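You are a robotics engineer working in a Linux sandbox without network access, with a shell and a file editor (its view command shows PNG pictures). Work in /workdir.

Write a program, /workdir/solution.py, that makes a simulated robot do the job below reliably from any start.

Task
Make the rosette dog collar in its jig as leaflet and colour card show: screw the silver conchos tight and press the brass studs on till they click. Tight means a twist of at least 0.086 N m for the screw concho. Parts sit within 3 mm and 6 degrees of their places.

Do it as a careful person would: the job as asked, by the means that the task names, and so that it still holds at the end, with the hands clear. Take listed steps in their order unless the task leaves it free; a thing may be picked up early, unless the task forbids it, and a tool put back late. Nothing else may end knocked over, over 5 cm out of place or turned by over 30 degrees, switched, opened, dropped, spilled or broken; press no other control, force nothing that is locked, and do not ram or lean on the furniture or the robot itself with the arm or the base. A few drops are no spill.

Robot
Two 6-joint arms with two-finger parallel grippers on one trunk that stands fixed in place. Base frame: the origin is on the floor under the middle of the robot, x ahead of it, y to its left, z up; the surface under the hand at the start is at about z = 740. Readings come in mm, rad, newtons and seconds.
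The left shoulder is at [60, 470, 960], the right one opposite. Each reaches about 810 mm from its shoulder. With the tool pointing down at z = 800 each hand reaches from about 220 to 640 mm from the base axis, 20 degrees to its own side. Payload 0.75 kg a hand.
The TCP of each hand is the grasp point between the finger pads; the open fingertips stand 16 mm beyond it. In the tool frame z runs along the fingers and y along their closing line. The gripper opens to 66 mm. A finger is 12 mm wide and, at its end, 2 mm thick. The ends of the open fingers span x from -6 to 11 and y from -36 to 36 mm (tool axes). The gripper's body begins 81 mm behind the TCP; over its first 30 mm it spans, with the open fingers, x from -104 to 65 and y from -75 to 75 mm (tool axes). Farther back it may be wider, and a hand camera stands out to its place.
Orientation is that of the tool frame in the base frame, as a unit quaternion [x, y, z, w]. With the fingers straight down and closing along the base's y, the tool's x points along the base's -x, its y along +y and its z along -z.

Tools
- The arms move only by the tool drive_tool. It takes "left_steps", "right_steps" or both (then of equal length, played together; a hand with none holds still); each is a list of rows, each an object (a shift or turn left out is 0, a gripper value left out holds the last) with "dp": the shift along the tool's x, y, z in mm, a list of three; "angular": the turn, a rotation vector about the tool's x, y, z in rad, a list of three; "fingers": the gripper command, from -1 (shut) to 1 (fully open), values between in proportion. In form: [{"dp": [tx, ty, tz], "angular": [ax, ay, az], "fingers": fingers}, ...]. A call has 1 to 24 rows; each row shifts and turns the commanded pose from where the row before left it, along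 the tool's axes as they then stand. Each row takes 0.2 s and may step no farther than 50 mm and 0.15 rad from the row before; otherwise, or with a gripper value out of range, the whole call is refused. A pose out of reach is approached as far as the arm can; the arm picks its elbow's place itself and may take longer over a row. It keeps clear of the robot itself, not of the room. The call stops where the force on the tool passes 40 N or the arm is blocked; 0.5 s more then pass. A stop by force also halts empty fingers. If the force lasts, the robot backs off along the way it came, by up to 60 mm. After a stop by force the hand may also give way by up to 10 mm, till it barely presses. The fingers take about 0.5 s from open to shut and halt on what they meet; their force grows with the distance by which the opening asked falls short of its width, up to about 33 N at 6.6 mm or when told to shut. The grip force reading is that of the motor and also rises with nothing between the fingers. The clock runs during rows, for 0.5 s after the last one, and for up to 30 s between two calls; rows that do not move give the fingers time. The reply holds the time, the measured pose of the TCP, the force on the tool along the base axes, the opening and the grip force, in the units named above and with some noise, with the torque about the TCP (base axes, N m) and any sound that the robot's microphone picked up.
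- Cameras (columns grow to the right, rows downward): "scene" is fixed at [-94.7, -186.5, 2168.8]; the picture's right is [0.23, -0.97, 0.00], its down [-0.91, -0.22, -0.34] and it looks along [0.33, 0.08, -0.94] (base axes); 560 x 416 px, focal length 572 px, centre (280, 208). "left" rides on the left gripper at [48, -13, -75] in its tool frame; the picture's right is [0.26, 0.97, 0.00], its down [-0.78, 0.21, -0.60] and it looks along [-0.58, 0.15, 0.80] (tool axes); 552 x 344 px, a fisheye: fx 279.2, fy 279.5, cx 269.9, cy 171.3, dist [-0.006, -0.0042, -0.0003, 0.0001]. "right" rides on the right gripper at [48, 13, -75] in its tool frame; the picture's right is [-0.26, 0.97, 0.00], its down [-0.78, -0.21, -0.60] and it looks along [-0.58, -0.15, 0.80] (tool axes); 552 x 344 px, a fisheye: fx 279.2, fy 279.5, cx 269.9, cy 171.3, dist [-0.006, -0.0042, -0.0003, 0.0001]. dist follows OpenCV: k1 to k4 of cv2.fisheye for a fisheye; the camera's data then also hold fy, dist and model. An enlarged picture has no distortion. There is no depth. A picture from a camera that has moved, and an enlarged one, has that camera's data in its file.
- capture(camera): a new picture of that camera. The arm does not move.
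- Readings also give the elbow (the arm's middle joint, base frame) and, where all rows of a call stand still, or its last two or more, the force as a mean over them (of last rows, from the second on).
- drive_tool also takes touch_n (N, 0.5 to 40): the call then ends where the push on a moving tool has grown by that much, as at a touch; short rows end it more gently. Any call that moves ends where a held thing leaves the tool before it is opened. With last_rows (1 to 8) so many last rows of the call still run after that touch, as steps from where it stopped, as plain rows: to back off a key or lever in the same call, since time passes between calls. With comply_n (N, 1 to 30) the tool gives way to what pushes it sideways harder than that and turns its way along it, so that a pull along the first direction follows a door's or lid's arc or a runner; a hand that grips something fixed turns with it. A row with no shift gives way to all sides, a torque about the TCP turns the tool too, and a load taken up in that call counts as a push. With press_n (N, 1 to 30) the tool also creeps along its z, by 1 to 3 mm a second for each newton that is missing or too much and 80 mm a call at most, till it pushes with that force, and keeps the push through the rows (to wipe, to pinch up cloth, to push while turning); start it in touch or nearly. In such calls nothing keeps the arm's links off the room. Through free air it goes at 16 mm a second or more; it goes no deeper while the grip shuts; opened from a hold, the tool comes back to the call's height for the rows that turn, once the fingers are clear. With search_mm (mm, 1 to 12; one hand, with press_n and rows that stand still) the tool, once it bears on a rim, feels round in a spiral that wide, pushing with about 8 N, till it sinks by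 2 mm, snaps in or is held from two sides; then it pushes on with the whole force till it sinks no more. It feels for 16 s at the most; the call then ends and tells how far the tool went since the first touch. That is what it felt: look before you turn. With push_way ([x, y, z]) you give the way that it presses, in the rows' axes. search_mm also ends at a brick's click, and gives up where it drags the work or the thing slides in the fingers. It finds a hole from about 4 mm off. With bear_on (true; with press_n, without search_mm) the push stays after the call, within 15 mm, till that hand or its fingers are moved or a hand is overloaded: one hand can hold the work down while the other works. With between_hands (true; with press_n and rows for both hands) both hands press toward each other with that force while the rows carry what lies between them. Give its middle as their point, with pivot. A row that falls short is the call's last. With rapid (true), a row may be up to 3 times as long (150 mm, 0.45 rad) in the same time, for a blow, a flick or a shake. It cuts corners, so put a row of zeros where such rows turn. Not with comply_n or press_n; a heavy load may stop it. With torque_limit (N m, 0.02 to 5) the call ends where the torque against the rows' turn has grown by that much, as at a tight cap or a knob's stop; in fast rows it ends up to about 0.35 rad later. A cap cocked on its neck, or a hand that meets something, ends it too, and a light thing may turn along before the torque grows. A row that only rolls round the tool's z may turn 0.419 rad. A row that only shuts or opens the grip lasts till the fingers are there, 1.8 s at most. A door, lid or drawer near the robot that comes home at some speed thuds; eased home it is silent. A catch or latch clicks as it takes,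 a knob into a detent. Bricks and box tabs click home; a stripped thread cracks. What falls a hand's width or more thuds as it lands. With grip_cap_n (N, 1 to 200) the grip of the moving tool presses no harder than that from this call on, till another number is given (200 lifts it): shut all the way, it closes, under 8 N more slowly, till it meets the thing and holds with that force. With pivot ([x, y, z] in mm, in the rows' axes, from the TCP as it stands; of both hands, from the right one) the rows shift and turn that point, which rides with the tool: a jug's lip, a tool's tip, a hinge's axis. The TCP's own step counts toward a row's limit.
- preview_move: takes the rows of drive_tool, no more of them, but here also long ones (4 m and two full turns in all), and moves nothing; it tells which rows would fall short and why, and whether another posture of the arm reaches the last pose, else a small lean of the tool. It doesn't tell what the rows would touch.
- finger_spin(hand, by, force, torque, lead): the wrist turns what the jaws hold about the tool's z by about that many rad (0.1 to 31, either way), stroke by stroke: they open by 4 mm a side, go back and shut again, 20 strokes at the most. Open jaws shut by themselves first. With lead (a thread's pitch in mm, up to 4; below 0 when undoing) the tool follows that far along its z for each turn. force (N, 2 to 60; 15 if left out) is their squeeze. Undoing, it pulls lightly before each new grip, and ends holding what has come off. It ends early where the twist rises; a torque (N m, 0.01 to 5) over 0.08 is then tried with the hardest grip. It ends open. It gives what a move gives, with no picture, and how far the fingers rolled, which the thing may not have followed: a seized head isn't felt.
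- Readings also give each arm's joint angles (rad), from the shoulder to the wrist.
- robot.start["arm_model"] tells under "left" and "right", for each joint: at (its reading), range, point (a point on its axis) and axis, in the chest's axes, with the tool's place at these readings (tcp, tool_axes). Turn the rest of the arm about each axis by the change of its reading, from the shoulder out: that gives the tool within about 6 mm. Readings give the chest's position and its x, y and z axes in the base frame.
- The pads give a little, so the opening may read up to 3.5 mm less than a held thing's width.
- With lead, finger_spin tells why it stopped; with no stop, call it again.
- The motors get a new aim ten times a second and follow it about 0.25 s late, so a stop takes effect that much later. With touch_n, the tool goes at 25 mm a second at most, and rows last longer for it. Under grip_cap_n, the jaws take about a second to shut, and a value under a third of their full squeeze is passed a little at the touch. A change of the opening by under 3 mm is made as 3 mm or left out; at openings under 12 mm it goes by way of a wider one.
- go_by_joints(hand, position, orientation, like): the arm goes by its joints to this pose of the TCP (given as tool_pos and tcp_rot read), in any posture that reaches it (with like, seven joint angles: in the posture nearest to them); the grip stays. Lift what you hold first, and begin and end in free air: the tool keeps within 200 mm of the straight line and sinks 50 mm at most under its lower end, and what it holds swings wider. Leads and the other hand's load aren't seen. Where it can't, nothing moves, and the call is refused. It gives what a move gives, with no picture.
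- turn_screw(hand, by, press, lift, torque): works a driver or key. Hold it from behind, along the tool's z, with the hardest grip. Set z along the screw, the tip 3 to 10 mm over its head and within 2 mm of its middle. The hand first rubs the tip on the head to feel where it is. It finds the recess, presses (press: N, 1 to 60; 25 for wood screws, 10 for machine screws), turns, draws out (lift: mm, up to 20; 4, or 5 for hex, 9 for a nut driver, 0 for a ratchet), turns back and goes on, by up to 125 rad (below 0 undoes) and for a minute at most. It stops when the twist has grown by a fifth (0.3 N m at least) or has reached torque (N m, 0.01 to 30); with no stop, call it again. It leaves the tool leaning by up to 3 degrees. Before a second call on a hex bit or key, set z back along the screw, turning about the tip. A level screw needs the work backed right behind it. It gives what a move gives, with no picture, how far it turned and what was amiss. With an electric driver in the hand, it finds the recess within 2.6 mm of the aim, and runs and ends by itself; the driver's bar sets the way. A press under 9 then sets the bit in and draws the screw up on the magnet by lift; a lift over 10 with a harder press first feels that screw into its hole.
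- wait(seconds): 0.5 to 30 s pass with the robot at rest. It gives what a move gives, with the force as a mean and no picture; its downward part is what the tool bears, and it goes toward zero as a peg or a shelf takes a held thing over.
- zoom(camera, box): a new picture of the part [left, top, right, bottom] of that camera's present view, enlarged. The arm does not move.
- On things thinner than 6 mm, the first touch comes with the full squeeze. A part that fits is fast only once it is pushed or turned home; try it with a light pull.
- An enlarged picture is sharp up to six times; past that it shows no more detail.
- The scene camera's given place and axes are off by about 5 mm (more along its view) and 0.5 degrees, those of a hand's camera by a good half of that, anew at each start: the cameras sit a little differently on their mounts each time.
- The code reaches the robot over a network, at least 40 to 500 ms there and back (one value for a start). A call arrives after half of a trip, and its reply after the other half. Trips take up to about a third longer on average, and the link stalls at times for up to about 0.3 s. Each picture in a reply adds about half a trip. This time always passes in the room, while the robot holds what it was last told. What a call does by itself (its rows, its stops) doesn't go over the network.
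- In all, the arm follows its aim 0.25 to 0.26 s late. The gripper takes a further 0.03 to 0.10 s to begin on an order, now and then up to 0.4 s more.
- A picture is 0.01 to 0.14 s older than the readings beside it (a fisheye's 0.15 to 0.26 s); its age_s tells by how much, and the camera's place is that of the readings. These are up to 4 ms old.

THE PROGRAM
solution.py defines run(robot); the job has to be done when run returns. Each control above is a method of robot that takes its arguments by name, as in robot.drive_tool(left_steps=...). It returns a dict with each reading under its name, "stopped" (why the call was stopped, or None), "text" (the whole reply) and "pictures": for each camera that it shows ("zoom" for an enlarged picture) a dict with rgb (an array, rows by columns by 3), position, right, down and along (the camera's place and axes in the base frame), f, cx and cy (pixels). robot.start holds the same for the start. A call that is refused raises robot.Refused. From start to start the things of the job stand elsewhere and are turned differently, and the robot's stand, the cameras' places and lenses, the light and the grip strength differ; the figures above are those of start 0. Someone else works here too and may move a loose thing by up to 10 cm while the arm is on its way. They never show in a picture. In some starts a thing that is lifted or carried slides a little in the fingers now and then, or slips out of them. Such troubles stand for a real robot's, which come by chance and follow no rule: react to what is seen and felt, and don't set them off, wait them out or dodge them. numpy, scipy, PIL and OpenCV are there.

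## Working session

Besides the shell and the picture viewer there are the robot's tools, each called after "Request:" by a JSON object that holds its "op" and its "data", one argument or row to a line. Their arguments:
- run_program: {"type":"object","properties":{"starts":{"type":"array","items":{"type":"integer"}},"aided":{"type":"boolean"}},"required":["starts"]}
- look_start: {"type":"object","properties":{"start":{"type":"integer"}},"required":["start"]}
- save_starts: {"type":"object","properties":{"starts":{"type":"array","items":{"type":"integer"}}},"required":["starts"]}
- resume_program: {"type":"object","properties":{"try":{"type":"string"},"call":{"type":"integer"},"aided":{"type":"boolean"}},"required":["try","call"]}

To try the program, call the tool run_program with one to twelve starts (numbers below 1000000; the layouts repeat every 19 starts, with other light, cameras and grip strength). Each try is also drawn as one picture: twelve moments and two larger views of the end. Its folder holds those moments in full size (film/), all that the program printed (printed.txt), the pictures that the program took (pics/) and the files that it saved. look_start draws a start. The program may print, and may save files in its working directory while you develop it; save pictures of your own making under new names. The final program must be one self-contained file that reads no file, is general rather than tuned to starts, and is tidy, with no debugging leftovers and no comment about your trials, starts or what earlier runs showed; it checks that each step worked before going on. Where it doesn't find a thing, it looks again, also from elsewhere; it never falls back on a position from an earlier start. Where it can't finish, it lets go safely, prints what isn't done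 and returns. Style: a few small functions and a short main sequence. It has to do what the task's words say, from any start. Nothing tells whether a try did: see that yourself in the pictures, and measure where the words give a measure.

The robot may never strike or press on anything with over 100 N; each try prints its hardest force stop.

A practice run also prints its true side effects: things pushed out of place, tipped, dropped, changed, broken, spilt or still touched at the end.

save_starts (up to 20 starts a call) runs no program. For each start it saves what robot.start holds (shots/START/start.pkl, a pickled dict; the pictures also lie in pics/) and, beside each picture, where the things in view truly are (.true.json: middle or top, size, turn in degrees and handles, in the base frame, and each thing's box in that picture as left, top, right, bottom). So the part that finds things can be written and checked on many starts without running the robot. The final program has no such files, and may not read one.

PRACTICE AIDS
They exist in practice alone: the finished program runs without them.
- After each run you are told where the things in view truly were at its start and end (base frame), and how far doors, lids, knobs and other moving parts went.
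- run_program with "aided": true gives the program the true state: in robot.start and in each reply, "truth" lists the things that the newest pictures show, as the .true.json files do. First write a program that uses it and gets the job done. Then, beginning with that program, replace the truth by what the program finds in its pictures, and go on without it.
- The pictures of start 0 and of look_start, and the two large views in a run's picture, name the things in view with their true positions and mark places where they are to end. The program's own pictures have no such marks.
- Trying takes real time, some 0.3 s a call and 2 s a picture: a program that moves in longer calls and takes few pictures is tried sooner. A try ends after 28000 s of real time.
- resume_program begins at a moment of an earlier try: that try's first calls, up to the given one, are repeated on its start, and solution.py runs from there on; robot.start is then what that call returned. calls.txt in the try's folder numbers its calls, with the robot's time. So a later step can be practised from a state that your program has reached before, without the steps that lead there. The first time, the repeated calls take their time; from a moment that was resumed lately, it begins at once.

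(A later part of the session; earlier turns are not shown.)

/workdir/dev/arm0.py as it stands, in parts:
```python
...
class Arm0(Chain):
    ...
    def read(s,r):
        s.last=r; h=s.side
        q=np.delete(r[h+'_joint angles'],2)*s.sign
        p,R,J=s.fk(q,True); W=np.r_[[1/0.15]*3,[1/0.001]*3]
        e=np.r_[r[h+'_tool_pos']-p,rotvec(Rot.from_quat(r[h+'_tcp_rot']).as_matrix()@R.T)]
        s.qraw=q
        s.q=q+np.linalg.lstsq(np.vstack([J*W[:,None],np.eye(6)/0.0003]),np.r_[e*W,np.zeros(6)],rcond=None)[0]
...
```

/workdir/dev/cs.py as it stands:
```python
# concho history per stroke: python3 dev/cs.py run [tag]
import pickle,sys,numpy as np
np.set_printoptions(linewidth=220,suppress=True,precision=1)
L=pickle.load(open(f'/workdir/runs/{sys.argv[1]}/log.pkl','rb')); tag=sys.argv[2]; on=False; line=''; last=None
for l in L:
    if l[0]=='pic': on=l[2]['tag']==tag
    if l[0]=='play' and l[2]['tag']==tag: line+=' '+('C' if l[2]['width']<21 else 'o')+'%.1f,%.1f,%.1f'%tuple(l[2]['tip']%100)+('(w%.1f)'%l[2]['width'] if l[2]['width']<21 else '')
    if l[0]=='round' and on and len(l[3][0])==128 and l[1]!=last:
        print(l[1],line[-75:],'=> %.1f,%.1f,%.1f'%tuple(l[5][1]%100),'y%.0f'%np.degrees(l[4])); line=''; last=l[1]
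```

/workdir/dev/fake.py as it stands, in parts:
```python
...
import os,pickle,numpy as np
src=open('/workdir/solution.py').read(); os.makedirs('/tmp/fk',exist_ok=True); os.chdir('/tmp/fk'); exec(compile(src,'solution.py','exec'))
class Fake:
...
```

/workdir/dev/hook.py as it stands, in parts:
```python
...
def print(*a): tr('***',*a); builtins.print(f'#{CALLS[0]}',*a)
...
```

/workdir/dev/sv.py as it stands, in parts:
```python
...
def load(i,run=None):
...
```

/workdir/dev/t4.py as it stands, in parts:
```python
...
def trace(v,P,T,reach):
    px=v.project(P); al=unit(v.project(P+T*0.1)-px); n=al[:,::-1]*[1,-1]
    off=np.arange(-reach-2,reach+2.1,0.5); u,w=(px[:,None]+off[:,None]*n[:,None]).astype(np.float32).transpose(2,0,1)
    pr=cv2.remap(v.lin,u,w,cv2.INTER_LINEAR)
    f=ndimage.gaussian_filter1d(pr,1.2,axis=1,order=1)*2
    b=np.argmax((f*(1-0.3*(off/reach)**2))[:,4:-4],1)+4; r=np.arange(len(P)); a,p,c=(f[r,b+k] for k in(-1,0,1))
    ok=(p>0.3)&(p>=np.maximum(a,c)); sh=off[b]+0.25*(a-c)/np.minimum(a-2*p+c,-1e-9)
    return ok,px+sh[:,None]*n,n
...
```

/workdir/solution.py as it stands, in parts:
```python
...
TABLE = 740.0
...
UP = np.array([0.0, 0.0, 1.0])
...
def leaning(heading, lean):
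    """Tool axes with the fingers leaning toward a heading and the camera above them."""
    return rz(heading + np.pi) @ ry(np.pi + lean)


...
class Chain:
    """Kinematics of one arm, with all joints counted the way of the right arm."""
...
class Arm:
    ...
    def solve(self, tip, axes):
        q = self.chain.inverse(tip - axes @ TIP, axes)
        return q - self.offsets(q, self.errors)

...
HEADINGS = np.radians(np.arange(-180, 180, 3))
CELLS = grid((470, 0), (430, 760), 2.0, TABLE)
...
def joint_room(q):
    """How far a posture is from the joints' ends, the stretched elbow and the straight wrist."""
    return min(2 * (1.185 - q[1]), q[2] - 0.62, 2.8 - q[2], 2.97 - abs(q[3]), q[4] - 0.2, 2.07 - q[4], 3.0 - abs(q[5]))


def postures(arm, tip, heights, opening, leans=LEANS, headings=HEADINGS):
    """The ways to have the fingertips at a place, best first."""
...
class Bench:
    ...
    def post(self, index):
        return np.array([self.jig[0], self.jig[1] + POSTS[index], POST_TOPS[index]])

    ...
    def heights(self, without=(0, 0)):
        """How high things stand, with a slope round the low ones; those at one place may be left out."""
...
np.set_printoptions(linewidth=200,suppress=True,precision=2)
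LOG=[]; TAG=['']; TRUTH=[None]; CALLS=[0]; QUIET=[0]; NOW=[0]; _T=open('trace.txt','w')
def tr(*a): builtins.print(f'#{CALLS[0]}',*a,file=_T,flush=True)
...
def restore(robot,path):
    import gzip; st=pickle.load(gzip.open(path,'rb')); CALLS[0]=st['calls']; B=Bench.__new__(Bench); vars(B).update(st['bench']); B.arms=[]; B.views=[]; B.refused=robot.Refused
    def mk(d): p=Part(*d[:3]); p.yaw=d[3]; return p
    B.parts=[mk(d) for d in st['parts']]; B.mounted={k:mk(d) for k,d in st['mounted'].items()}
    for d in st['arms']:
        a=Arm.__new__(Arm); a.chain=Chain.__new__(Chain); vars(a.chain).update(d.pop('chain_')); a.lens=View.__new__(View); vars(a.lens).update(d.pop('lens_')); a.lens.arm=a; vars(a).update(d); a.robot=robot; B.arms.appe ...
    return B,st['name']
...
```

```bash
cd /workdir && ls shots/0 shots/0/pics; python3 - <<'EOF'
import json,glob
for f in glob.glob('shots/0/pics/*scene*.true.json'):
    d=json.load(open(f)); 
    T=d if isinstance(d,list) else d.get('things',d)
    for t in (T if isinstance(T,list) else [T]): print(str(t)[:260])
EOF
```

```text
shots/0:
pics
start.pkl

shots/0/pics:
000_left.json
000_left.png
000_left.true.json
000_right.json
000_right.png
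000_right.true.json
000_scene.json
000_scene.png
000_scene.true.json
{'name': 'face strap', 'centre': [429.0, -85.0, 756.0], 'size': [336.0, 24.0, 4.0], 'yaw': -83.0, 'tilt': 0, 'foot_top_z': [754.0, 758.0], 'box': [223, 193, 350, 215]}
{'name': 'large leather rosette', 'centre': [447.0, 282.0, 760.0], 'size': [38.0, 38.0, 4.0], 'yaw': -101.0, 'tilt': 0, 'foot_top_z': [758.0, 762.0], 'box': [150, 166, 163, 175]}
{'name': 'large leather rosette', 'centre': [436.0, 225.0, 760.0], 'size': [38.0, 38.0, 4.0], 'yaw': -101.0, 'tilt': 0, 'foot_top_z': [758.0, 762.0], 'box': [168, 169, 178, 183]}
{'name': 'large leather rosette', 'centre': [458.0, 339.0, 760.0], 'size': [38.0, 38.0, 4.0], 'yaw': -101.0, 'tilt': 0, 'foot_top_z': [758.0, 762.0]}
{'name': 'small leather rosette', 'centre': [377.0, 236.0, 760.0], 'size': [27.0, 27.0, 4.0], 'yaw': -101.0, 'tilt': 0, 'foot_top_z': [758.0, 762.0], 'box': [159, 190, 170, 200]}
{'name': 'small leather rosette', 'centre': [399.0, 350.0, 760.0], 'size': [27.0, 27.0, 4.0], 'yaw': -101.0, 'tilt': 0, 'foot_top_z': [758.0, 762.0], 'box': [121, 174, 131, 183]}
{'name': 'small leather rosette', 'centre': [388.0, 293.0, 760.0], 'size': [27.0, 27.0, 4.0], 'yaw': -101.0, 'tilt': 0, 'foot_top_z': [758.0, 762.0], 'box': [140, 182, 150, 192]}
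{'name': 'screw concho', 'centre': [480.0, -343.0, 745.0], 'size': [19.0, 19.0, 11.0], 'yaw': 40.0, 'tilt': 0, 'foot_top_z': [740.0, 751.0]}
{'name': 'screw concho', 'centre': [416.0, -292.0, 745.0], 'size': [19.0, 19.0, 11.0], 'yaw': 136.0, 'tilt': 0, 'foot_top_z': [740.0, 751.0], 'box': [358, 223, 365, 230]}
{'name': 'screw concho', 'centre': [364.0, -263.0, 745.0], 'size': [19.0, 19.0, 11.0], 'yaw': -39.0, 'tilt': 0, 'foot_top_z': [740.0, 751.0], 'box': [344, 238, 351, 246]}
{'name': 'brass stud', 'centre': [386.0, 126.0, 746.0], 'size': [14.0, 14.0, 12.0], 'yaw': -35.0, 'tilt': 0, 'foot_top_z': [740.0, 752.0]}
{'name': 'brass stud', 'centre': [319.0, 48.0, 746.0], 'size': [14.0, 14.0, 12.0], 'yaw': 32.0, 'tilt': 0, 'foot_top_z': [740.0, 752.0]}
{'name': 'brass stud', 'centre': [347.0, -219.0, 746.0], 'size': [14.0, 14.0, 12.0], 'yaw': -170.0, 'tilt': 0, 'foot_top_z': [740.0, 752.0]}
{'name': 'brass stud', 'centre': [494.0, -411.0, 746.0], 'size': [14.0, 14.0, 12.0], 'yaw': -100.0, 'tilt': 0, 'foot_top_z': [740.0, 752.0]}
{'name': 'brass stud', 'centre': [372.0, -59.0, 746.0], 'size': [14.0, 14.0, 12.0], 'yaw': -155.0, 'tilt': 0, 'foot_top_z': [740.0, 752.0]}
{'name': 'brass stud', 'centre': [355.0, -416.0, 746.0], 'size': [14.0, 14.0, 12.0], 'yaw': 139.0, 'tilt': 0, 'foot_top_z': [740.0, 752.0]}
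```

```bash
cd /workdir && cat > dev/t46.py <<'EOF'
import pickle,sys,numpy as np
for run in sys.argv[1:]:
    L=pickle.load(open(f'/workdir/runs/{run}/log.pkl','rb')); H={}
    J=None
    for l in L:
        if l[0]=='pic' and l[2]['truth']:
            T=l[2]['truth']
            s=[t for t in T if 'face strap' in t['name']]
            if s and s[0]['centre'][2]>757: J=s[0]['centre']
            for t in T:
                if 'leather rosette' in t['name'] and J and abs(t['centre'][0]-J[0])<5 and abs(t['centre'][1]-J[1])<90 and t['centre'][2]<768:
                    k=(int(round((t['centre'][1]-J[1])/85)),t['name'][0]); y=(t['yaw']+15)%30-15
                    h=H.setdefault(k,[])
                    if not h or abs(h[-1][1]-y)>0.9: h.append((l[2]['call'],y,l[2]['tag']))
    tags=[]; 
    for l in L:
        if l[0]=='pic' and (not tags or tags[-1][1]!=l[2]['tag']): tags.append((l[2]['call'],l[2]['tag']))
    print(run,[(c,t[:6]+t[-2:]) for c,t in tags[2:]])
    for k in sorted(H): print('  ',k,' '.join('%d:%.0f'%(c,y) for c,y,t in H[k]))
EOF
python3 dev/t46.py 043_start0 043_start4 043_start11 043_start21
```

```text
043_start0 [(58, 'face sap'), (91, 'large te'), (122, 'large te'), (156, 'large te'), (218, 'small te'), (252, 'small te'), (291, 'small te'), (347, 'concho 3')]
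   (-1, 'l') 212:-3
   (-1, 's') 344:-3 396:-2
   (0, 'l') 151:-2
   (0, 's') 288:-1
   (1, 'l') 117:-2
   (1, 's') 247:-2
043_start4 [(59, 'face sap'), (90, 'large te'), (122, 'large te'), (156, 'large te'), (191, 'small te'), (224, 'small te'), (260, 'small te'), (297, 'concho 3'), (487, 'concho 5'), (631, 'concho 7'), (819, 'stud o 1'), (867, 'stud o 2'), (915, 'stud o 4'), (963, 'stud o 6'), (1018, 'stud o 8'), (1072, 'stud o 9')]
   (-1, 'l') 187:1 396:-1 447:-2 456:-1 550:-2 661:-1 668:-2 691:-1 702:0 774:1
   (-1, 's') 292:1 396:-1 444:-3 447:-4 456:-3 459:-2 462:0 487:-2 511:-1 550:-2 595:-3 598:-2 661:-1 668:-2 691:-1 695:0 699:1 702:3 705:4 708:5 714:6 720:8 726:-14 732:-13 735:-15 765:14 768:-15 771:14 777:-15 789:-12 792:14 819:13 947:14
   (0, 'l') 152:1 420:2 462:3 474:2 478:3 559:2 562:1
   (0, 's') 256:1 423:2 438:3 441:2 459:3 527:-8 531:-7 535:-8 541:-9 550:-8 565:-9 598:-7 601:-8 604:-7 613:-8 661:-7 668:-8
   (1, 'l') 119:1 386:0 393:1 396:0 432:-1 435:0 456:-1
   (1, 's') 221:1 386:-7 405:-8 414:-3 417:1 420:0 423:1 432:-6 438:-5 453:-6 456:-9 478:-10 511:-9 527:-10 580:-9 583:-10 586:-9 613:-10 619:-9 622:-10 631:-9 741:-10 756:-9 759:-10 777:-9 795:-10 801:-9 804:-10 807:-9 819:-10 947:-9 1072:-10 1107:-9
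043_start11 [(58, 'face sap'), (95, 'large te'), (126, 'large te'), (165, 'large te'), (201, 'small te'), (233, 'small te'), (267, 'small te'), (304, 'concho 3'), (454, 'concho 5'), (825, 'concho 7'), (1009, 'stud o 1'), (1059, 'stud o 2'), (1107, 'stud o 4'), (1224, 'stud o 6'), (1300, 'stud o 8'), (1349, 'stud o 9')]
   (-1, 'l') 197:0 436:-1 536:-2 552:-3 632:-6 718:-7 759:-8 766:-7 813:-8 849:-7 894:-6 904:-5 937:-4 958:-3
   (-1, 's') 301:2 342:1 357:0 370:1 373:0 382:1 394:0 400:1 415:0 557:2 562:1 626:-1 632:-2 648:-3 654:-2 685:-3 718:-4 753:-5 766:-4 779:-5 804:-3 816:-4 825:-3 894:-2 904:1 910:2 919:6 922:12 934:13 943:-15 952:-14 958:-13 961:-12 964:-13 973:-10 976:-9 979:2 985:1
   (0, 'l') 161:8 373:9 400:10 409:9 504:10 509:3 514:2 521:-5 531:-12 536:4 541:-4 546:10 549:4 557:-12 562:-13 578:-12 583:14 589:10 596:9 601:8 613:-3 621:-4 626:-5 632:-6 654:-7 671:-6 702:-7 759:-9 766:-12
   (0, 's') 264:0 373:1 504:-1 509:5 514:1 521:3 557:9 568:8 573:4 578:3 583:13 589:-15 596:-14 601:-12 605:-15 613:-14 626:14 632:8 637:7 654:8 665:-1 671:-10 691:-8 702:-9 707:-11 718:-12 729:-13 732:-12 748:-14 759:11 766:8 772:6 779:7 783:13 786:12 816:11 825:12 994:11 1000:12
   (1, 'l') 123:2 357:1 360:2 400:1
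   (1, 's') 229:-1 335:0 342:-1 354:0 357:-1 382:0 394:-1 400:-2 406:-3 439:-4 442:-3 605:-4 608:-3 632:-4 637:-3 691:-4 697:-3 707:-4 713:-3 753:-4 766:-3 779:-4 783:-3 798:-4 825:-3 994:-4 1000:-3 1059:-4 1139:-3
043_start21 [(58, 'face sap'), (143, 'large te'), (176, 'large te'), (209, 'large te'), (278, 'small te'), (310, 'small te'), (346, 'small te'), (408, 'concho 3'), (671, 'concho 5'), (1010, 'concho 7'), (1354, 'stud o 1'), (1426, 'stud o 2'), (1547, 'stud o 4'), (1602, 'stud o 6'), (1657, 'stud o 8'), (1776, 'stud o 9')]
   (-1, 'l') 272:-4 469:-5 574:-4 586:-5 589:-4 595:-5 601:-4 607:-5 616:-4 733:-2 773:-1 779:0 791:-1 803:-2 845:-3 848:-2 851:-3 856:-4 871:-3 877:-4 907:-3 916:-4 953:-5 963:-6 1036:-7 1091:-6 1123:-5 1142:-6 1190:-5 1220:-4 1257:-2 1269:-3 1302:-2 1326:-1 1338:-2 1354:-1 1388:-2 1411:-1 1578:-2 1642:-1 1657:-2 1691:-1
   (-1, 's') 401:-2 502:-3 631:-2 637:-3 643:-2 650:-3 733:6 779:5 827:4 845:2 851:1 887:-1 890:0 895:-1 916:-3 935:-4 959:-5 983:-6 1036:-7 1062:-6 1076:-7 1082:-5 1085:-4 1094:-3 1123:-2 1149:-3 1155:-2 1190:-1 1220:0 1254:2 1257:3 1302:4 1308:5 1314:4 1320:5 1323:4 1326:5
   (0, 'l') 205:-2 272:-1 434:-2 475:-3 493:-2 496:-3 622:-4 628:-3 733:-2 751:-3 776:-2 779:-1 791:-2
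   (0, 's') 341:-6 514:-7 532:-6 546:-7 586:-5 601:-4 613:-3 616:-4 622:-3 751:-5 760:-4 764:-2 770:-3 779:1 794:0 821:1 874:2 877:3 887:1 890:-2 904:-3 907:-1 910:-2 916:0 921:-2 929:-5 938:-4 941:-5 953:-3 959:1 966:3 990:2 1010:3 1341:2 1344:3
   (1, 'l') 173:-1 496:0 520:1 598:2
   (1, 's') 305:0 434:-2 451:-8 475:-7 505:-6 532:-5 549:-4 595:-3 1036:-4 1132:-3 1137:-4 1160:-3 1172:-4 1251:-3 1254:-4 1272:-3 1278:-4 1305:-3 1308:-4 1311:-3 1314:-4 1320:-3 1323:-4 1761:-3 1776:-4 1811:-3
```

```bash
cd /workdir && ls runs/045_start50/*.pkl; cat dev/load.py; cat > dev/t47.py <<'EOF'
import os; os.chdir('/tmp')
exec(open('/workdir/solution.py').read().replace("open('trace.txt','w')","open('/tmp/trace.txt','w')"))
import glob
class R: Refused=Exception
B,name=restore(R,sorted(glob.glob('/workdir/runs/045_start50/state88*.pkl'))[0]); builtins.print(name,B.jig)
for y in (0,):
  for idx in (4,6):
    tip=B.post(idx)-1.5*UP
    for arm in B.arms:
        for lean in (35,42,46,50):
            W=sorted(postures(arm,tip,B.heights(tip),30,[np.radians(lean)]),key=lambda w:w.heading)
            free=[h for h in HEADINGS if joint_room(arm.solve(tip,leaning(h,np.radians(lean))))>0]
            builtins.print(idx,arm.side,lean,[int(round(np.degrees(w.heading))) for w in W], 'joint-free',np.degrees([min(free),max(free)]) if free else None, 'cost %.2f'%min([w.cost for w in W],default=9))
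            if W: builtins.print('     ',W[0].q,W[len(W)//2].q,W[-1].q)
EOF
python3 dev/t47.py
```

```text
runs/045_start50/log.pkl
runs/045_start50/state0.pkl
runs/045_start50/state122.pkl
runs/045_start50/state155.pkl
runs/045_start50/state188.pkl
runs/045_start50/state217.pkl
runs/045_start50/state255.pkl
runs/045_start50/state293.pkl
runs/045_start50/state52.pkl
runs/045_start50/state606.pkl
runs/045_start50/state889.pkl
runs/045_start50/state89.pkl
runs/045_start50/state892.pkl
import sys,pickle,glob,numpy as np
np.set_printoptions(linewidth=200,suppress=True,precision=2)
for f in sorted(glob.glob('/workdir/src/[a-y]_*.py')): exec(compile(open(f).read(),f,'exec'))
from PIL import Image
def show(tiles,cols,name='/tmp/m.png',scale=1):
    h=max(t.shape[0] for t in tiles); w=max(t.shape[1] for t in tiles); rows=-(-len(tiles)//cols)
    M=np.zeros((h*rows,w*cols,3),np.uint8)
    for i,t in enumerate(tiles):
        if t.ndim==2: t=np.dstack([t]*3)
        M[i//cols*h:i//cols*h+t.shape[0],i%cols*w:i%cols*w+t.shape[1]]=np.clip(t,0,255)
    if scale!=1: M=cv2.resize(M,None,fx=scale,fy=scale,interpolation=cv2.INTER_AREA)
    Image.fromarray(M).save(name)
concho on post 7 [590.17  66.76]
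4 left 35 [-84, -81, -78, -75, -72, -69, -66, -63, -60, -57, -54, -51, -48, -45, -42, -30, -27, -24, -21, -18, -15, -12, -9, -6, -3, 0, 3, 6, 9] joint-free [-84.   9.] cost 0.46
      [-0.5   1.18  0.63 -0.55  1.11 -1.89] [-0.63  0.97  1.07 -0.08  0.58 -2.9 ] [-0.8   1.18  0.64  0.62  1.1   1.99]
4 left 42 [-87, -84, -81, -78, -75, -72, -69, -66, -63, -60, -57, -54, -51, -48, -45, -42, -39, -33, -30, -27, -24, -21, -18, -15, -12, -9, -6, -3, 0, 3, 6, 9, 12] joint-free [-87.  12.] cost 0.47
      [-0.46  1.18  0.69 -0.73  1.08 -1.69] [-0.64  0.93  1.21 -0.06  0.35 -2.97] [-0.84  1.17  0.7   0.81  1.07  1.79]
4 left 46 [-87, -84, -81, -78, -75, -72, -69, -66, -63, -60, -57, -54, -51, -48, -45, -42, -39, -33, -30, -27, -24, -21, -18, -15, -12, -9, -6, -3, 0, 3, 6, 9, 12] joint-free [-87.  12.] cost 0.49
      [-0.45  1.17  0.75 -0.83  1.06 -1.59] [-0.64  0.91  1.28 -0.17  0.22 -2.86] [-0.85  1.16  0.76  0.92  1.04  1.69]
4 left 50 [-87, -84, -81, -78, -75, -72, -69, -66, -63, -60, -57, -54, -51, -48, -45, -30, -27, -24, -21, -18, -15, -12, -9, -6, -3, 0, 3, 6, 9, 12] joint-free [-87.  12.] cost 0.51
      [-0.43  1.17  0.79 -0.94  1.04 -1.49] [-0.69  0.92  1.32  1.43  0.22  1.69] [-0.87  1.16  0.8   1.03  1.03  1.59]
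4 right 35 [] joint-free None cost 9.00
4 right 42 [] joint-free None cost 9.00
4 right 46 [] joint-free None cost 9.00
4 right 50 [] joint-free None cost 9.00
6 left 35 [] joint-free None cost 9.00
6 left 42 [-57, -54, -51, -48, -45, -36, -33, -30, -27] joint-free [-57. -27.] cost 0.99
      [-0.68  1.17  0.7  -0.34  0.67 -2.53] [-0.73  1.14  0.76 -0.03  0.58 -2.99] [-0.81  1.18  0.68  0.45  0.68  2.59]
6 left 46 [-63, -60, -57, -54, -51, -48, -45, -39, -36, -33, -30, -27, -24, -21] joint-free [-63. -21.] cost 0.86
      [-0.65  1.17  0.74 -0.59  0.64 -2.21] [-0.76  1.11  0.86  0.21  0.44  2.98] [-0.84  1.18  0.72  0.69  0.66  2.28]
6 left 50 [-66, -63, -60, -57, -54, -51, -48, -45, -39, -36, -33, -30, -27, -24, -21, -18] joint-free [-66. -18.] cost 0.84
      [-0.63  1.17  0.79 -0.81  0.62 -1.96] [-0.76  1.09  0.95  0.32  0.31  2.86] [-0.86  1.18  0.77  0.9   0.64  2.04]
6 right 35 [12, 15, 18, 21, 24, 27, 30, 33, 36, 48, 51, 54, 57, 60, 63, 66, 69] joint-free [12. 69.] cost 0.67
      [ 0.82  1.18  0.64 -0.44  0.82 -2.3 ] [ 0.74  1.07  0.85 -0.1   0.58 -2.95] [0.63 1.18 0.63 0.43 0.83 2.38]
6 right 42 [6, 9, 12, 15, 18, 21, 24, 27, 30, 33, 36, 45, 48, 51, 54, 57, 60, 63, 66, 69, 72, 75] joint-free [ 6. 75.] cost 0.63
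      [ 0.86  1.15  0.74 -0.68  0.76 -1.99] [0.7  1.01 1.04 0.18 0.34 2.94] [0.59 1.16 0.73 0.68 0.76 2.07]
6 right 46 [3, 6, 9, 12, 15, 18, 21, 24, 27, 30, 33, 36, 39, 45, 48, 51, 54, 57, 60, 63, 66, 69, 72, 75, 78] joint-free [ 3. 78.] cost 0.65
      [ 0.89  1.16  0.76 -0.82  0.76 -1.83] [ 0.73  0.99  1.12 -0.1   0.2  -2.99] [0.56 1.16 0.76 0.81 0.76 1.91]
6 right 50 [0, 3, 6, 9, 12, 15, 18, 21, 24, 27, 54, 57, 60, 63, 66, 69, 72, 75, 78, 81] joint-free [ 0. 81.] cost 0.68
      [ 0.91  1.18  0.76 -0.94  0.79 -1.68] [0.65 1.   1.15 0.98 0.24 2.02] [0.54 1.18 0.75 0.94 0.79 1.76]
```

```bash
cd /workdir && cat > dev/t48.py <<'EOF'
import os; os.chdir('/tmp')
exec(open('/workdir/solution.py').read().replace("open('trace.txt','w')","open('/tmp/trace.txt','w')"))
import glob,json,re
P=builtins.print
class R: Refused=Exception
B,name=restore(R,sorted(glob.glob('/workdir/runs/045_start50/state88*.pkl'))[0])
for s in range(19):
    st=pickle.load(open(f'/workdir/shots/{s}/start.pkl','rb')); P(s,Chain(st,'left').shoulder,Chain(st,'right').shoulder,end=' | ' if s%2==0 else '\n')
P()
J={}
for f in glob.glob('/workdir/runs/0[2-4]*/state*.pkl'):
    s=int(re.search(r'start(\d+)',f)[1])%19
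    if s in J or 'state0' in f: continue
    try:
        import gzip; J[s]=pickle.load(gzip.open(f,'rb'))['bench']['jig']
    except Exception as e: pass
P({k:tuple(J[k].round()) for k in sorted(J)})
H=np.full(CELLS.shape[:2],TABLE)
for a in B.arms: a.errors=a.errors*0
def longest(arm,tip,lean):
    W={round(np.degrees(w.heading)):w for w in postures(arm,tip,H,30,[np.radians(lean)])}; best=0
    for h in W:
        n=0
        while h+3*(n+1) in W and abs(W[h+3*n+3].q-W[h+3*n].q).max()<0.2: n+=1
        best=max(best,n)
    return best
for x in (582,587,592,597):
    for y in (0,5,15,20,30,55):
        P(x,y,[max(longest(a,np.array([x,y,772.]),l) for a in B.arms) for l in (35,42,46,50)],end=' | ')
    P()
EOF
python3 dev/t48.py
```

```text
0 [ 60.1 469.9 959.9] [  60.1 -470.1  959.9] | 1 [ 60.2 470.  960.1] [  60.2 -470.   960.1]
2 [ 59.9 470.  959.9] [  59.9 -470.   959.9] | 3 [ 60.1 470.1 960. ] [  60.1 -469.9  960. ]
4 [ 60.1 470.1 960.3] [  60.1 -469.9  960.3] | 5 [ 60.1 469.9 960.1] [  60.1 -470.1  960.1]
6 [ 60. 470. 960.] [  60. -470.  960.] | 7 [ 60.1 470.  960.1] [  60.1 -470.   960.1]
8 [ 59.9 469.9 960. ] [  59.9 -470.1  960. ] | 9 [ 60.1 469.9 960.1] [  60.1 -470.1  960.1]
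10 [ 60.1 469.9 960. ] [  60.1 -470.1  960. ] | 11 [ 60.2 470.2 959.8] [  60.2 -469.8  959.8]
12 [ 60.  470.1 960. ] [  60.  -469.9  960. ] | 13 [ 60. 470. 960.] [  60. -470.  960.]
14 [ 59.8 470.1 960.1] [  59.8 -469.9  960.1] | 15 [ 59.8 470.  960. ] [  59.8 -470.   960. ]
16 [ 60.1 469.8 960. ] [  60.1 -470.2  960. ] | 17 [ 60.  470.2 959.8] [  60.  -469.8  959.8]
18 [ 59.9 470.1 959.8] [  59.9 -469.9  959.8] | 
{0: (np.float64(531.0), np.float64(-31.0)), 1: (np.float64(431.0), np.float64(20.0)), 2: (np.float64(591.0), np.float64(23.0)), 4: (np.float64(437.0), np.float64(67.0)), 8: (np.float64(590.0), np.float64(19.0)), 11: (np.float64(490.0), np.float64(21.0)), 12: (np.float64(590.0), np.float64(67.0)), 13: (np.float64(488.0), np.float64(71.0)), 14: (np.float64(538.0), np.float64(20.0)), 15: (np.float64(487.0), np.float64(21.0))}
582 0 [5, 10, 10, 9] | 582 5 [6, 10, 10, 10] | 582 15 [8, 11, 11, 10] | 582 20 [9, 12, 11, 11] | 582 30 [11, 13, 12, 11] | 582 55 [14, 15, 14, 13] | 
587 0 [4, 9, 10, 9] | 587 5 [5, 9, 10, 9] | 587 15 [8, 10, 11, 10] | 587 20 [8, 11, 11, 10] | 587 30 [10, 12, 12, 11] | 587 55 [13, 15, 14, 13] | 
592 0 [2, 8, 9, 9] | 592 5 [4, 8, 10, 9] | 592 15 [6, 10, 10, 9] | 592 20 [7, 10, 11, 9] | 592 30 [9, 12, 12, 11] | 592 55 [13, 14, 13, 12] | 
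597 0 [0, 7, 9, 8] | 597 5 [2, 7, 9, 8] | 597 15 [5, 9, 10, 9] | 597 20 [6, 10, 10, 10] | 597 30 [8, 11, 11, 10] | 597 55 [12, 13, 13, 12] | 
```

```bash
cd /workdir && for s in 49 52 53 39; do for p in 3 5 7; do echo "== $s $p"; python3 dev/cs.py 045_start$s "concho on post $p" | tail -5 | cut -c1-150; done; done; grep -h "level [246]" runs/045_start{49,52,53,39}/trace.txt | tail -0
```

```text
== 49 3
426  C88.3,4.2,73.5(w17.9) C87.7,4.5,73.1(w17.9) o88.8,1.2,83.0 => 90.0,2.3,71.2 y13
431  o89.6,1.8,75.5 o91.5,2.7,74.5 C88.2,5.1,72.0(w18.1) o90.3,2.3,73.5 => 90.3,3.0,70.8 y2
435  C88.7,4.8,71.7(w17.9) C88.4,4.7,71.7(w17.9) o90.1,1.3,79.5 => 90.1,2.9,70.6 y2
439  o91.2,3.0,74.1 C88.5,4.8,72.3(w17.9) o91.1,2.0,74.3 => 90.1,3.0,70.9 y0
443  C88.3,1.7,76.1(w17.9) C89.9,1.4,78.6(w17.9) o92.1,2.3,79.4 => 89.9,2.3,71.2 y0
== 49 5
612  C89.8,19.8,74.1(w17.9) o89.0,19.0,73.4 => 88.3,20.6,69.9 y9
615  C89.7,19.6,73.6(w17.9) o88.5,19.9,73.2 => 88.3,20.4,70.0 y19
618  C90.0,20.5,73.6(w17.9) o88.0,18.9,72.9 => 88.1,20.5,70.0 y7
622  C89.7,20.1,73.1(w17.9) C89.8,20.2,73.8(w17.9) o89.6,19.7,80.3 => 88.1,20.2,69.6 y19
628 8.1,19.3,71.9 C89.0,20.7,71.5(w17.9) C89.1,20.8,71.5(w17.9) o88.9,19.3,78.4 => 88.3,19.9,69.8 y17
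== 49 7
789  C87.9,35.0,71.4(w17.9) o89.4,33.3,71.4 => 89.7,33.8,67.8 y4
792  C87.8,34.7,71.3(w17.9) o89.3,34.4,71.2 => 89.6,33.3,67.8 y17
795  C88.0,34.2,69.5(w17.9) o89.5,33.5,70.6 => 88.7,32.9,67.4 y0
798  C87.8,34.2,68.8(w18.1) o89.1,34.4,70.7 => 88.7,32.8,67.9 y21
802  C90.1,34.2,70.7(w17.9) C90.0,34.1,70.9(w17.9) o91.9,32.4,77.4 => 89.4,33.3,68.4 y21
== 52 3
510  C36.9,3.2,72.3(w18.0) o37.9,1.5,72.1 => 38.3,2.0,69.6 y7
513  C36.8,3.3,71.6(w17.7) o37.7,2.3,72.0 => 38.8,1.9,69.2 y19
516  C36.7,3.1,71.1(w18.0) o39.3,0.2,71.9 => 39.1,1.6,69.2 y2
520  C38.5,1.8,72.1(w17.7) C38.1,2.1,72.4(w17.7) o38.8,99.4,81.6 => 38.6,2.1,69.4 y2
527 0 o38.6,1.4,72.9 C39.3,1.2,78.2(w17.7) C38.6,0.8,77.6(w17.7) o37.6,0.7,73.1 => 38.7,1.4,69.2 y2
== 52 5
800 8.0,17.1,71.0 C37.3,18.5,72.5(w17.7) C36.9,18.6,72.3(w17.7) o37.8,15.1,75.3 => 38.0,17.3,68.8 y21
806 7.8,16.1,71.6 C37.9,19.4,75.8(w17.7) C37.9,19.2,76.2(w17.7) o37.8,18.0,74.6 => 36.2,17.3,70.1 y19
812 7.8,15.3,72.0 C40.3,17.7,75.7(w18.0) C40.1,17.7,76.2(w18.0) o38.6,16.8,77.2 => 40.3,17.3,70.1 y19
829 0.1,16.6,71.3 C40.2,17.9,71.6(w18.0) C40.5,18.3,72.9(w18.0) o41.1,17.3,81.1 => 40.5,17.0,70.3 y19
836 1.3,17.7,72.2 C39.6,18.9,71.7(w18.0) C38.8,18.4,71.4(w18.0) o40.8,15.8,77.6 => 39.8,17.1,70.3 y19
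== 52 7
1058  C37.1,32.3,69.0(w18.0) o38.9,32.7,69.7 => 38.8,31.6,67.3 y13
1061  C38.1,33.0,69.3(w18.0) o38.4,31.6,71.2 => 38.7,31.5,67.2 y0
1064  C37.2,32.0,71.0(w17.7) o39.0,31.9,69.7 => 39.0,32.1,67.3 y0
1068  C36.3,31.5,67.8(w18.0) C36.9,31.9,68.5(w18.0) o41.6,33.0,78.9 => 39.6,32.2,67.0 y17
1073 9.1,32.0,70.5 C36.3,31.6,69.2(w18.0) C36.3,31.7,69.3(w18.0) o38.4,31.2,77.0 => 39.4,32.4,67.2 y17
== 53 3
432  C86.9,5.1,68.4(w17.8) o88.1,3.3,69.2 => 88.3,3.2,65.9 y15
435  C87.7,5.0,69.2(w17.9) o89.0,3.9,69.3 => 88.2,3.5,65.8 y6
439  C87.1,5.6,68.8(w18.0) C86.7,5.4,69.6(w18.0) o89.4,1.3,77.7 => 87.6,4.3,65.7 y6
445 2.9,71.3 o86.8,4.4,68.5 o89.1,2.4,68.2 C87.0,5.2,66.7(w18.0) o88.3,3.3,68.1 => 88.3,3.3,65.8 y7
449  C88.1,4.0,71.8(w17.9) C88.2,3.8,71.5(w17.9) o88.6,3.9,72.3 => 88.2,3.3,65.7 y7
== 53 5
629  C88.0,20.7,68.0(w17.9) o88.2,19.9,67.4 => 87.2,20.4,64.8 y13
632  C88.9,23.4,67.3(w17.9) o87.3,20.0,68.1 => 86.7,19.9,65.0 y13
635  C89.0,21.8,67.4(w17.8) o86.5,19.9,67.8 => 87.1,20.0,65.1 y11
638  C88.7,21.9,66.9(w17.8) o86.9,19.7,68.3 => 86.9,19.7,64.9 y9
642  C87.0,21.4,68.6(w17.8) C87.1,21.4,68.7(w17.8) o86.9,21.0,71.0 => 86.5,19.9,65.2 y9
== 53 7
822 72.7 o87.1,33.7,72.3 o87.9,34.6,71.5 C87.7,36.0,71.4(w18.0) o87.1,35.3,68.6 => 87.9,34.5,67.6 y11
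826  o88.5,34.5,70.7 C88.9,36.3,70.6(w17.9) o87.3,35.1,69.5 => 87.9,35.5,67.9 y0
832 72.3 o86.9,34.3,72.2 o87.9,34.7,71.5 C88.6,36.6,71.3(w17.9) o89.2,35.8,69.6 => 88.9,35.0,67.4 y9
835  C89.4,35.9,69.6(w17.9) o89.0,35.4,69.2 => 88.3,35.1,67.6 y7
841 9.3,34.5,70.8 C88.5,35.6,70.8(w18.0) C89.0,35.8,71.2(w18.0) o90.4,33.5,74.1 => 88.6,35.3,67.7 y9
== 39 3
435  C30.8,3.4,72.6(w17.8) o32.9,1.5,72.9 => 32.4,1.6,69.9 y11
438  C31.2,2.7,72.5(w17.6) o32.8,1.3,73.7 => 32.9,0.9,69.6 y2
442  C31.6,3.1,73.7(w17.8) C31.7,2.8,75.3(w17.8) o34.1,99.9,79.9 => 32.8,1.2,69.9 y9
447  o32.8,1.1,72.1 C30.0,3.9,71.3(w17.8) C29.6,3.9,71.2(w17.8) o31.2,2.9,78.2 => 32.9,1.3,69.7 y0
453 0 o33.6,2.4,72.4 C32.0,2.8,71.0(w17.8) C32.3,3.3,70.9(w17.8) o35.1,0.9,77.9 => 33.3,1.4,69.6 y0
== 39 5
633 70.0 o32.7,17.1,70.3 o32.7,16.8,70.9 C31.8,17.2,70.3(w17.8) o32.0,14.4,71.4 => 31.9,16.0,67.9 y0
637  C31.7,15.6,71.0(w17.8) C31.2,15.7,71.1(w17.8) o32.9,13.6,80.3 => 32.1,15.6,68.1 y2
644 3.9,14.8,70.5 C33.0,16.7,74.1(w18.1) C33.2,15.1,75.6(w18.1) o32.3,14.7,73.0 => 32.0,13.9,71.1 y2
649 3.4,16.2,71.4 C33.1,18.0,71.6(w17.8) C33.2,17.9,71.5(w17.8) o32.8,15.5,78.7 => 31.9,16.6,68.4 y7
654 3.1,15.5,72.2 C30.0,18.3,71.2(w17.8) C31.0,18.7,71.8(w17.8) o32.9,16.3,78.6 => 32.2,16.5,68.0 y6
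== 39 7
804  C31.8,36.7,72.5(w17.8) o30.4,34.8,71.6 => 30.5,34.6,68.4 y11
807  C30.6,37.1,69.4(w17.8) o30.1,34.9,71.9 => 30.2,34.4,68.3 y6
810  C30.7,36.5,70.2(w17.8) o30.2,35.2,70.8 => 30.3,33.9,68.3 y4
813  C30.4,36.5,68.8(w17.6) o29.6,34.0,70.6 => 30.1,33.7,68.0 y2
817  C30.1,33.9,71.4(w17.8) C30.4,34.1,71.6(w17.8) o30.6,33.4,75.2 => 30.6,33.7,68.8 y2
```

```bash
cd /workdir && awk '/^#(30[0-9]|31[0-9]|32[0-4]) /' runs/045_start52/trace.txt | cut -c1-170; echo ...; awk '/^#(79[0-9]|80[0-9]|81[0-3]) /' runs/045_start52/trace.txt | cut -c1-170; echo ...;  awk '/^#(8[5-9][0-9]) /' runs/045_start52/trace.txt | cut -c1-170
```

```text
#302 sight orange zoom [537.75 -68.47 779.87] d [-0.28 -0.82 -0.23] yaw -122.6 c 0.77
#306 settle left 4 calls [-0.37 -0.87 -0.22] 0.1 deg q2 0.79
#308 lower by 9.2 in 2 [-0.65  0.3   0.08]
#308 thread end [-0.65  0.3  -6.82]
#312 sight orange zoom [536.88 -67.46 763.15] d [-0.85  0.22  0.37] yaw 25.0 c 0.84
#312 sight orange zoom [536.89 -67.47 763.22] d [ 0.   -0.01  0.07] yaw 27.3 c 0.92
#312 ===== concho on post 3 t 666 cpu 78
#319 sight concho fish [ 369.74 -333.09  739.88] d [-0.79 -0.59 -0.12] yaw 7.5 c 0.61
#323 sight concho zoom [ 371.45 -336.61  738.36] d [ 1.72 -3.52 -1.53] yaw 7.5 c 0.51
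#323 *** concho on post 3: the concho part has moved
...
#790 sight concho zoom [537.92  17.67 768.03] d [0.18 0.14 0.24] yaw 7.5 c 0.87
#790 sight concho zoom [537.92  17.67 768.03] d [ 0. -0.  0.] yaw 7.5 c 0.86
#791 !! stopped in row 7 (left hand): the torque grew by the amount asked; the commanded pose is now the measured one []
#792 FELT
#794 sight concho zoom [537.81  17.69 767.97] d [-0.1   0.02 -0.06] yaw 7.5 c 0.94
#794 sight concho zoom [537.81  17.69 767.97] d [ 0. -0.  0.] yaw 7.5 c 0.94
#796 settle left 2 calls [-0.33  0.74 -0.04] 0.2 deg q2 0.88
#797 !! stopped in row 7 (left hand): the torque grew by the amount asked; the commanded pose is now the measured one []
#798 FELT
#800 sight concho zoom [538.04  17.35 768.78] d [ 0.23 -0.35  0.81] yaw 20.6 c 0.86
#800 sight concho zoom [538.04  17.35 768.78] d [ 0.  0. -0.] yaw 20.6 c 0.86
#802 settle left 2 calls [-0.53 -0.21  0.53] 0.2 deg q2 0.87
#803 !! stopped in row 6 (left hand): the torque grew by the amount asked; the commanded pose is now the measured one []
#804 FELT
#806 sight concho zoom [536.24  17.35 770.09] d [-1.8  0.   1.3] yaw 18.8 c 0.90
#806 sight concho zoom [536.24  17.35 770.09] d [ 0. -0. -0.] yaw 18.8 c 0.90
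#808 settle left 2 calls [-0.46 -1.04  0.99] 0.3 deg q2 0.86
#809 !! stopped in row 3 (left hand): the torque grew by the amount asked; the commanded pose is now the measured one []
#810 FELT
#812 sight concho zoom [540.28  17.34 770.09] d [ 4.04 -0.01  0.  ] yaw 18.8 c 0.89
#812 sight concho zoom [540.29  17.34 770.09] d [ 0. -0.  0.] yaw 18.8 c 0.91
#812 post [535.46  23.49 773.4 ] d [-0.79  6.14  0.  ] c 0.22
#812 *** concho on post 5: the concho part does not show on post 5
...
#852 sight concho zoom [ 371.42 -336.52  738.1 ] d [ 0.06  0.15 -1.79] yaw 7.5 c 0.89
#853 settle right 1 calls [-0.33  0.51  0.35] 0.3 deg q2 2.02
#855 lower by 3.4 in 2 [0.87 0.07 0.45]
#861 sight concho zoom [542.29 -67.36 781.31] d [0.91 0.39 0.56] yaw 7.5 c 0.67
#866 settle right 5 calls [ 0.63 -0.16  0.72] 0.1 deg q2 1.20
#871 lower by 8.2 in 5 [0.9  1.04 4.21]
#873 sight concho zoom [543.91 -64.78 773.94] d [0.4  0.75 0.24] yaw 16.9 c 0.65
#873 caught False
#874 RUB 1.2 [0.36 2.   2.38]
#878 lower by 4.4 in 4 [0.43 2.49 3.86]
#880 sight concho zoom [543.04 -64.24 772.68] d [-0.12  0.08 -0.56] yaw 3.7 c 0.67
#880 caught False
#881 RUB 2.2 [-0.03  3.38  0.76]
#884 lower by 2.8 in 3 [-0.3   3.25  2.85]
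#886 sight concho zoom [541.86 -63.14 771.53] d [ 0.12  0.18 -0.81] yaw 11.2 c 0.63
#886 caught False
#888 LAY DOWN concho [348.03  30.   740.  ]
#892 lower by 7.7 in 2 [-0.87  0.16  0.05]
#894 *** concho on post 7: the concho does not take the thread of post 7
#899 sight concho fish [347.89  29.73 739.89] d [-0.91 -0.65 -0.11] yaw 7.5 c 0.62
```

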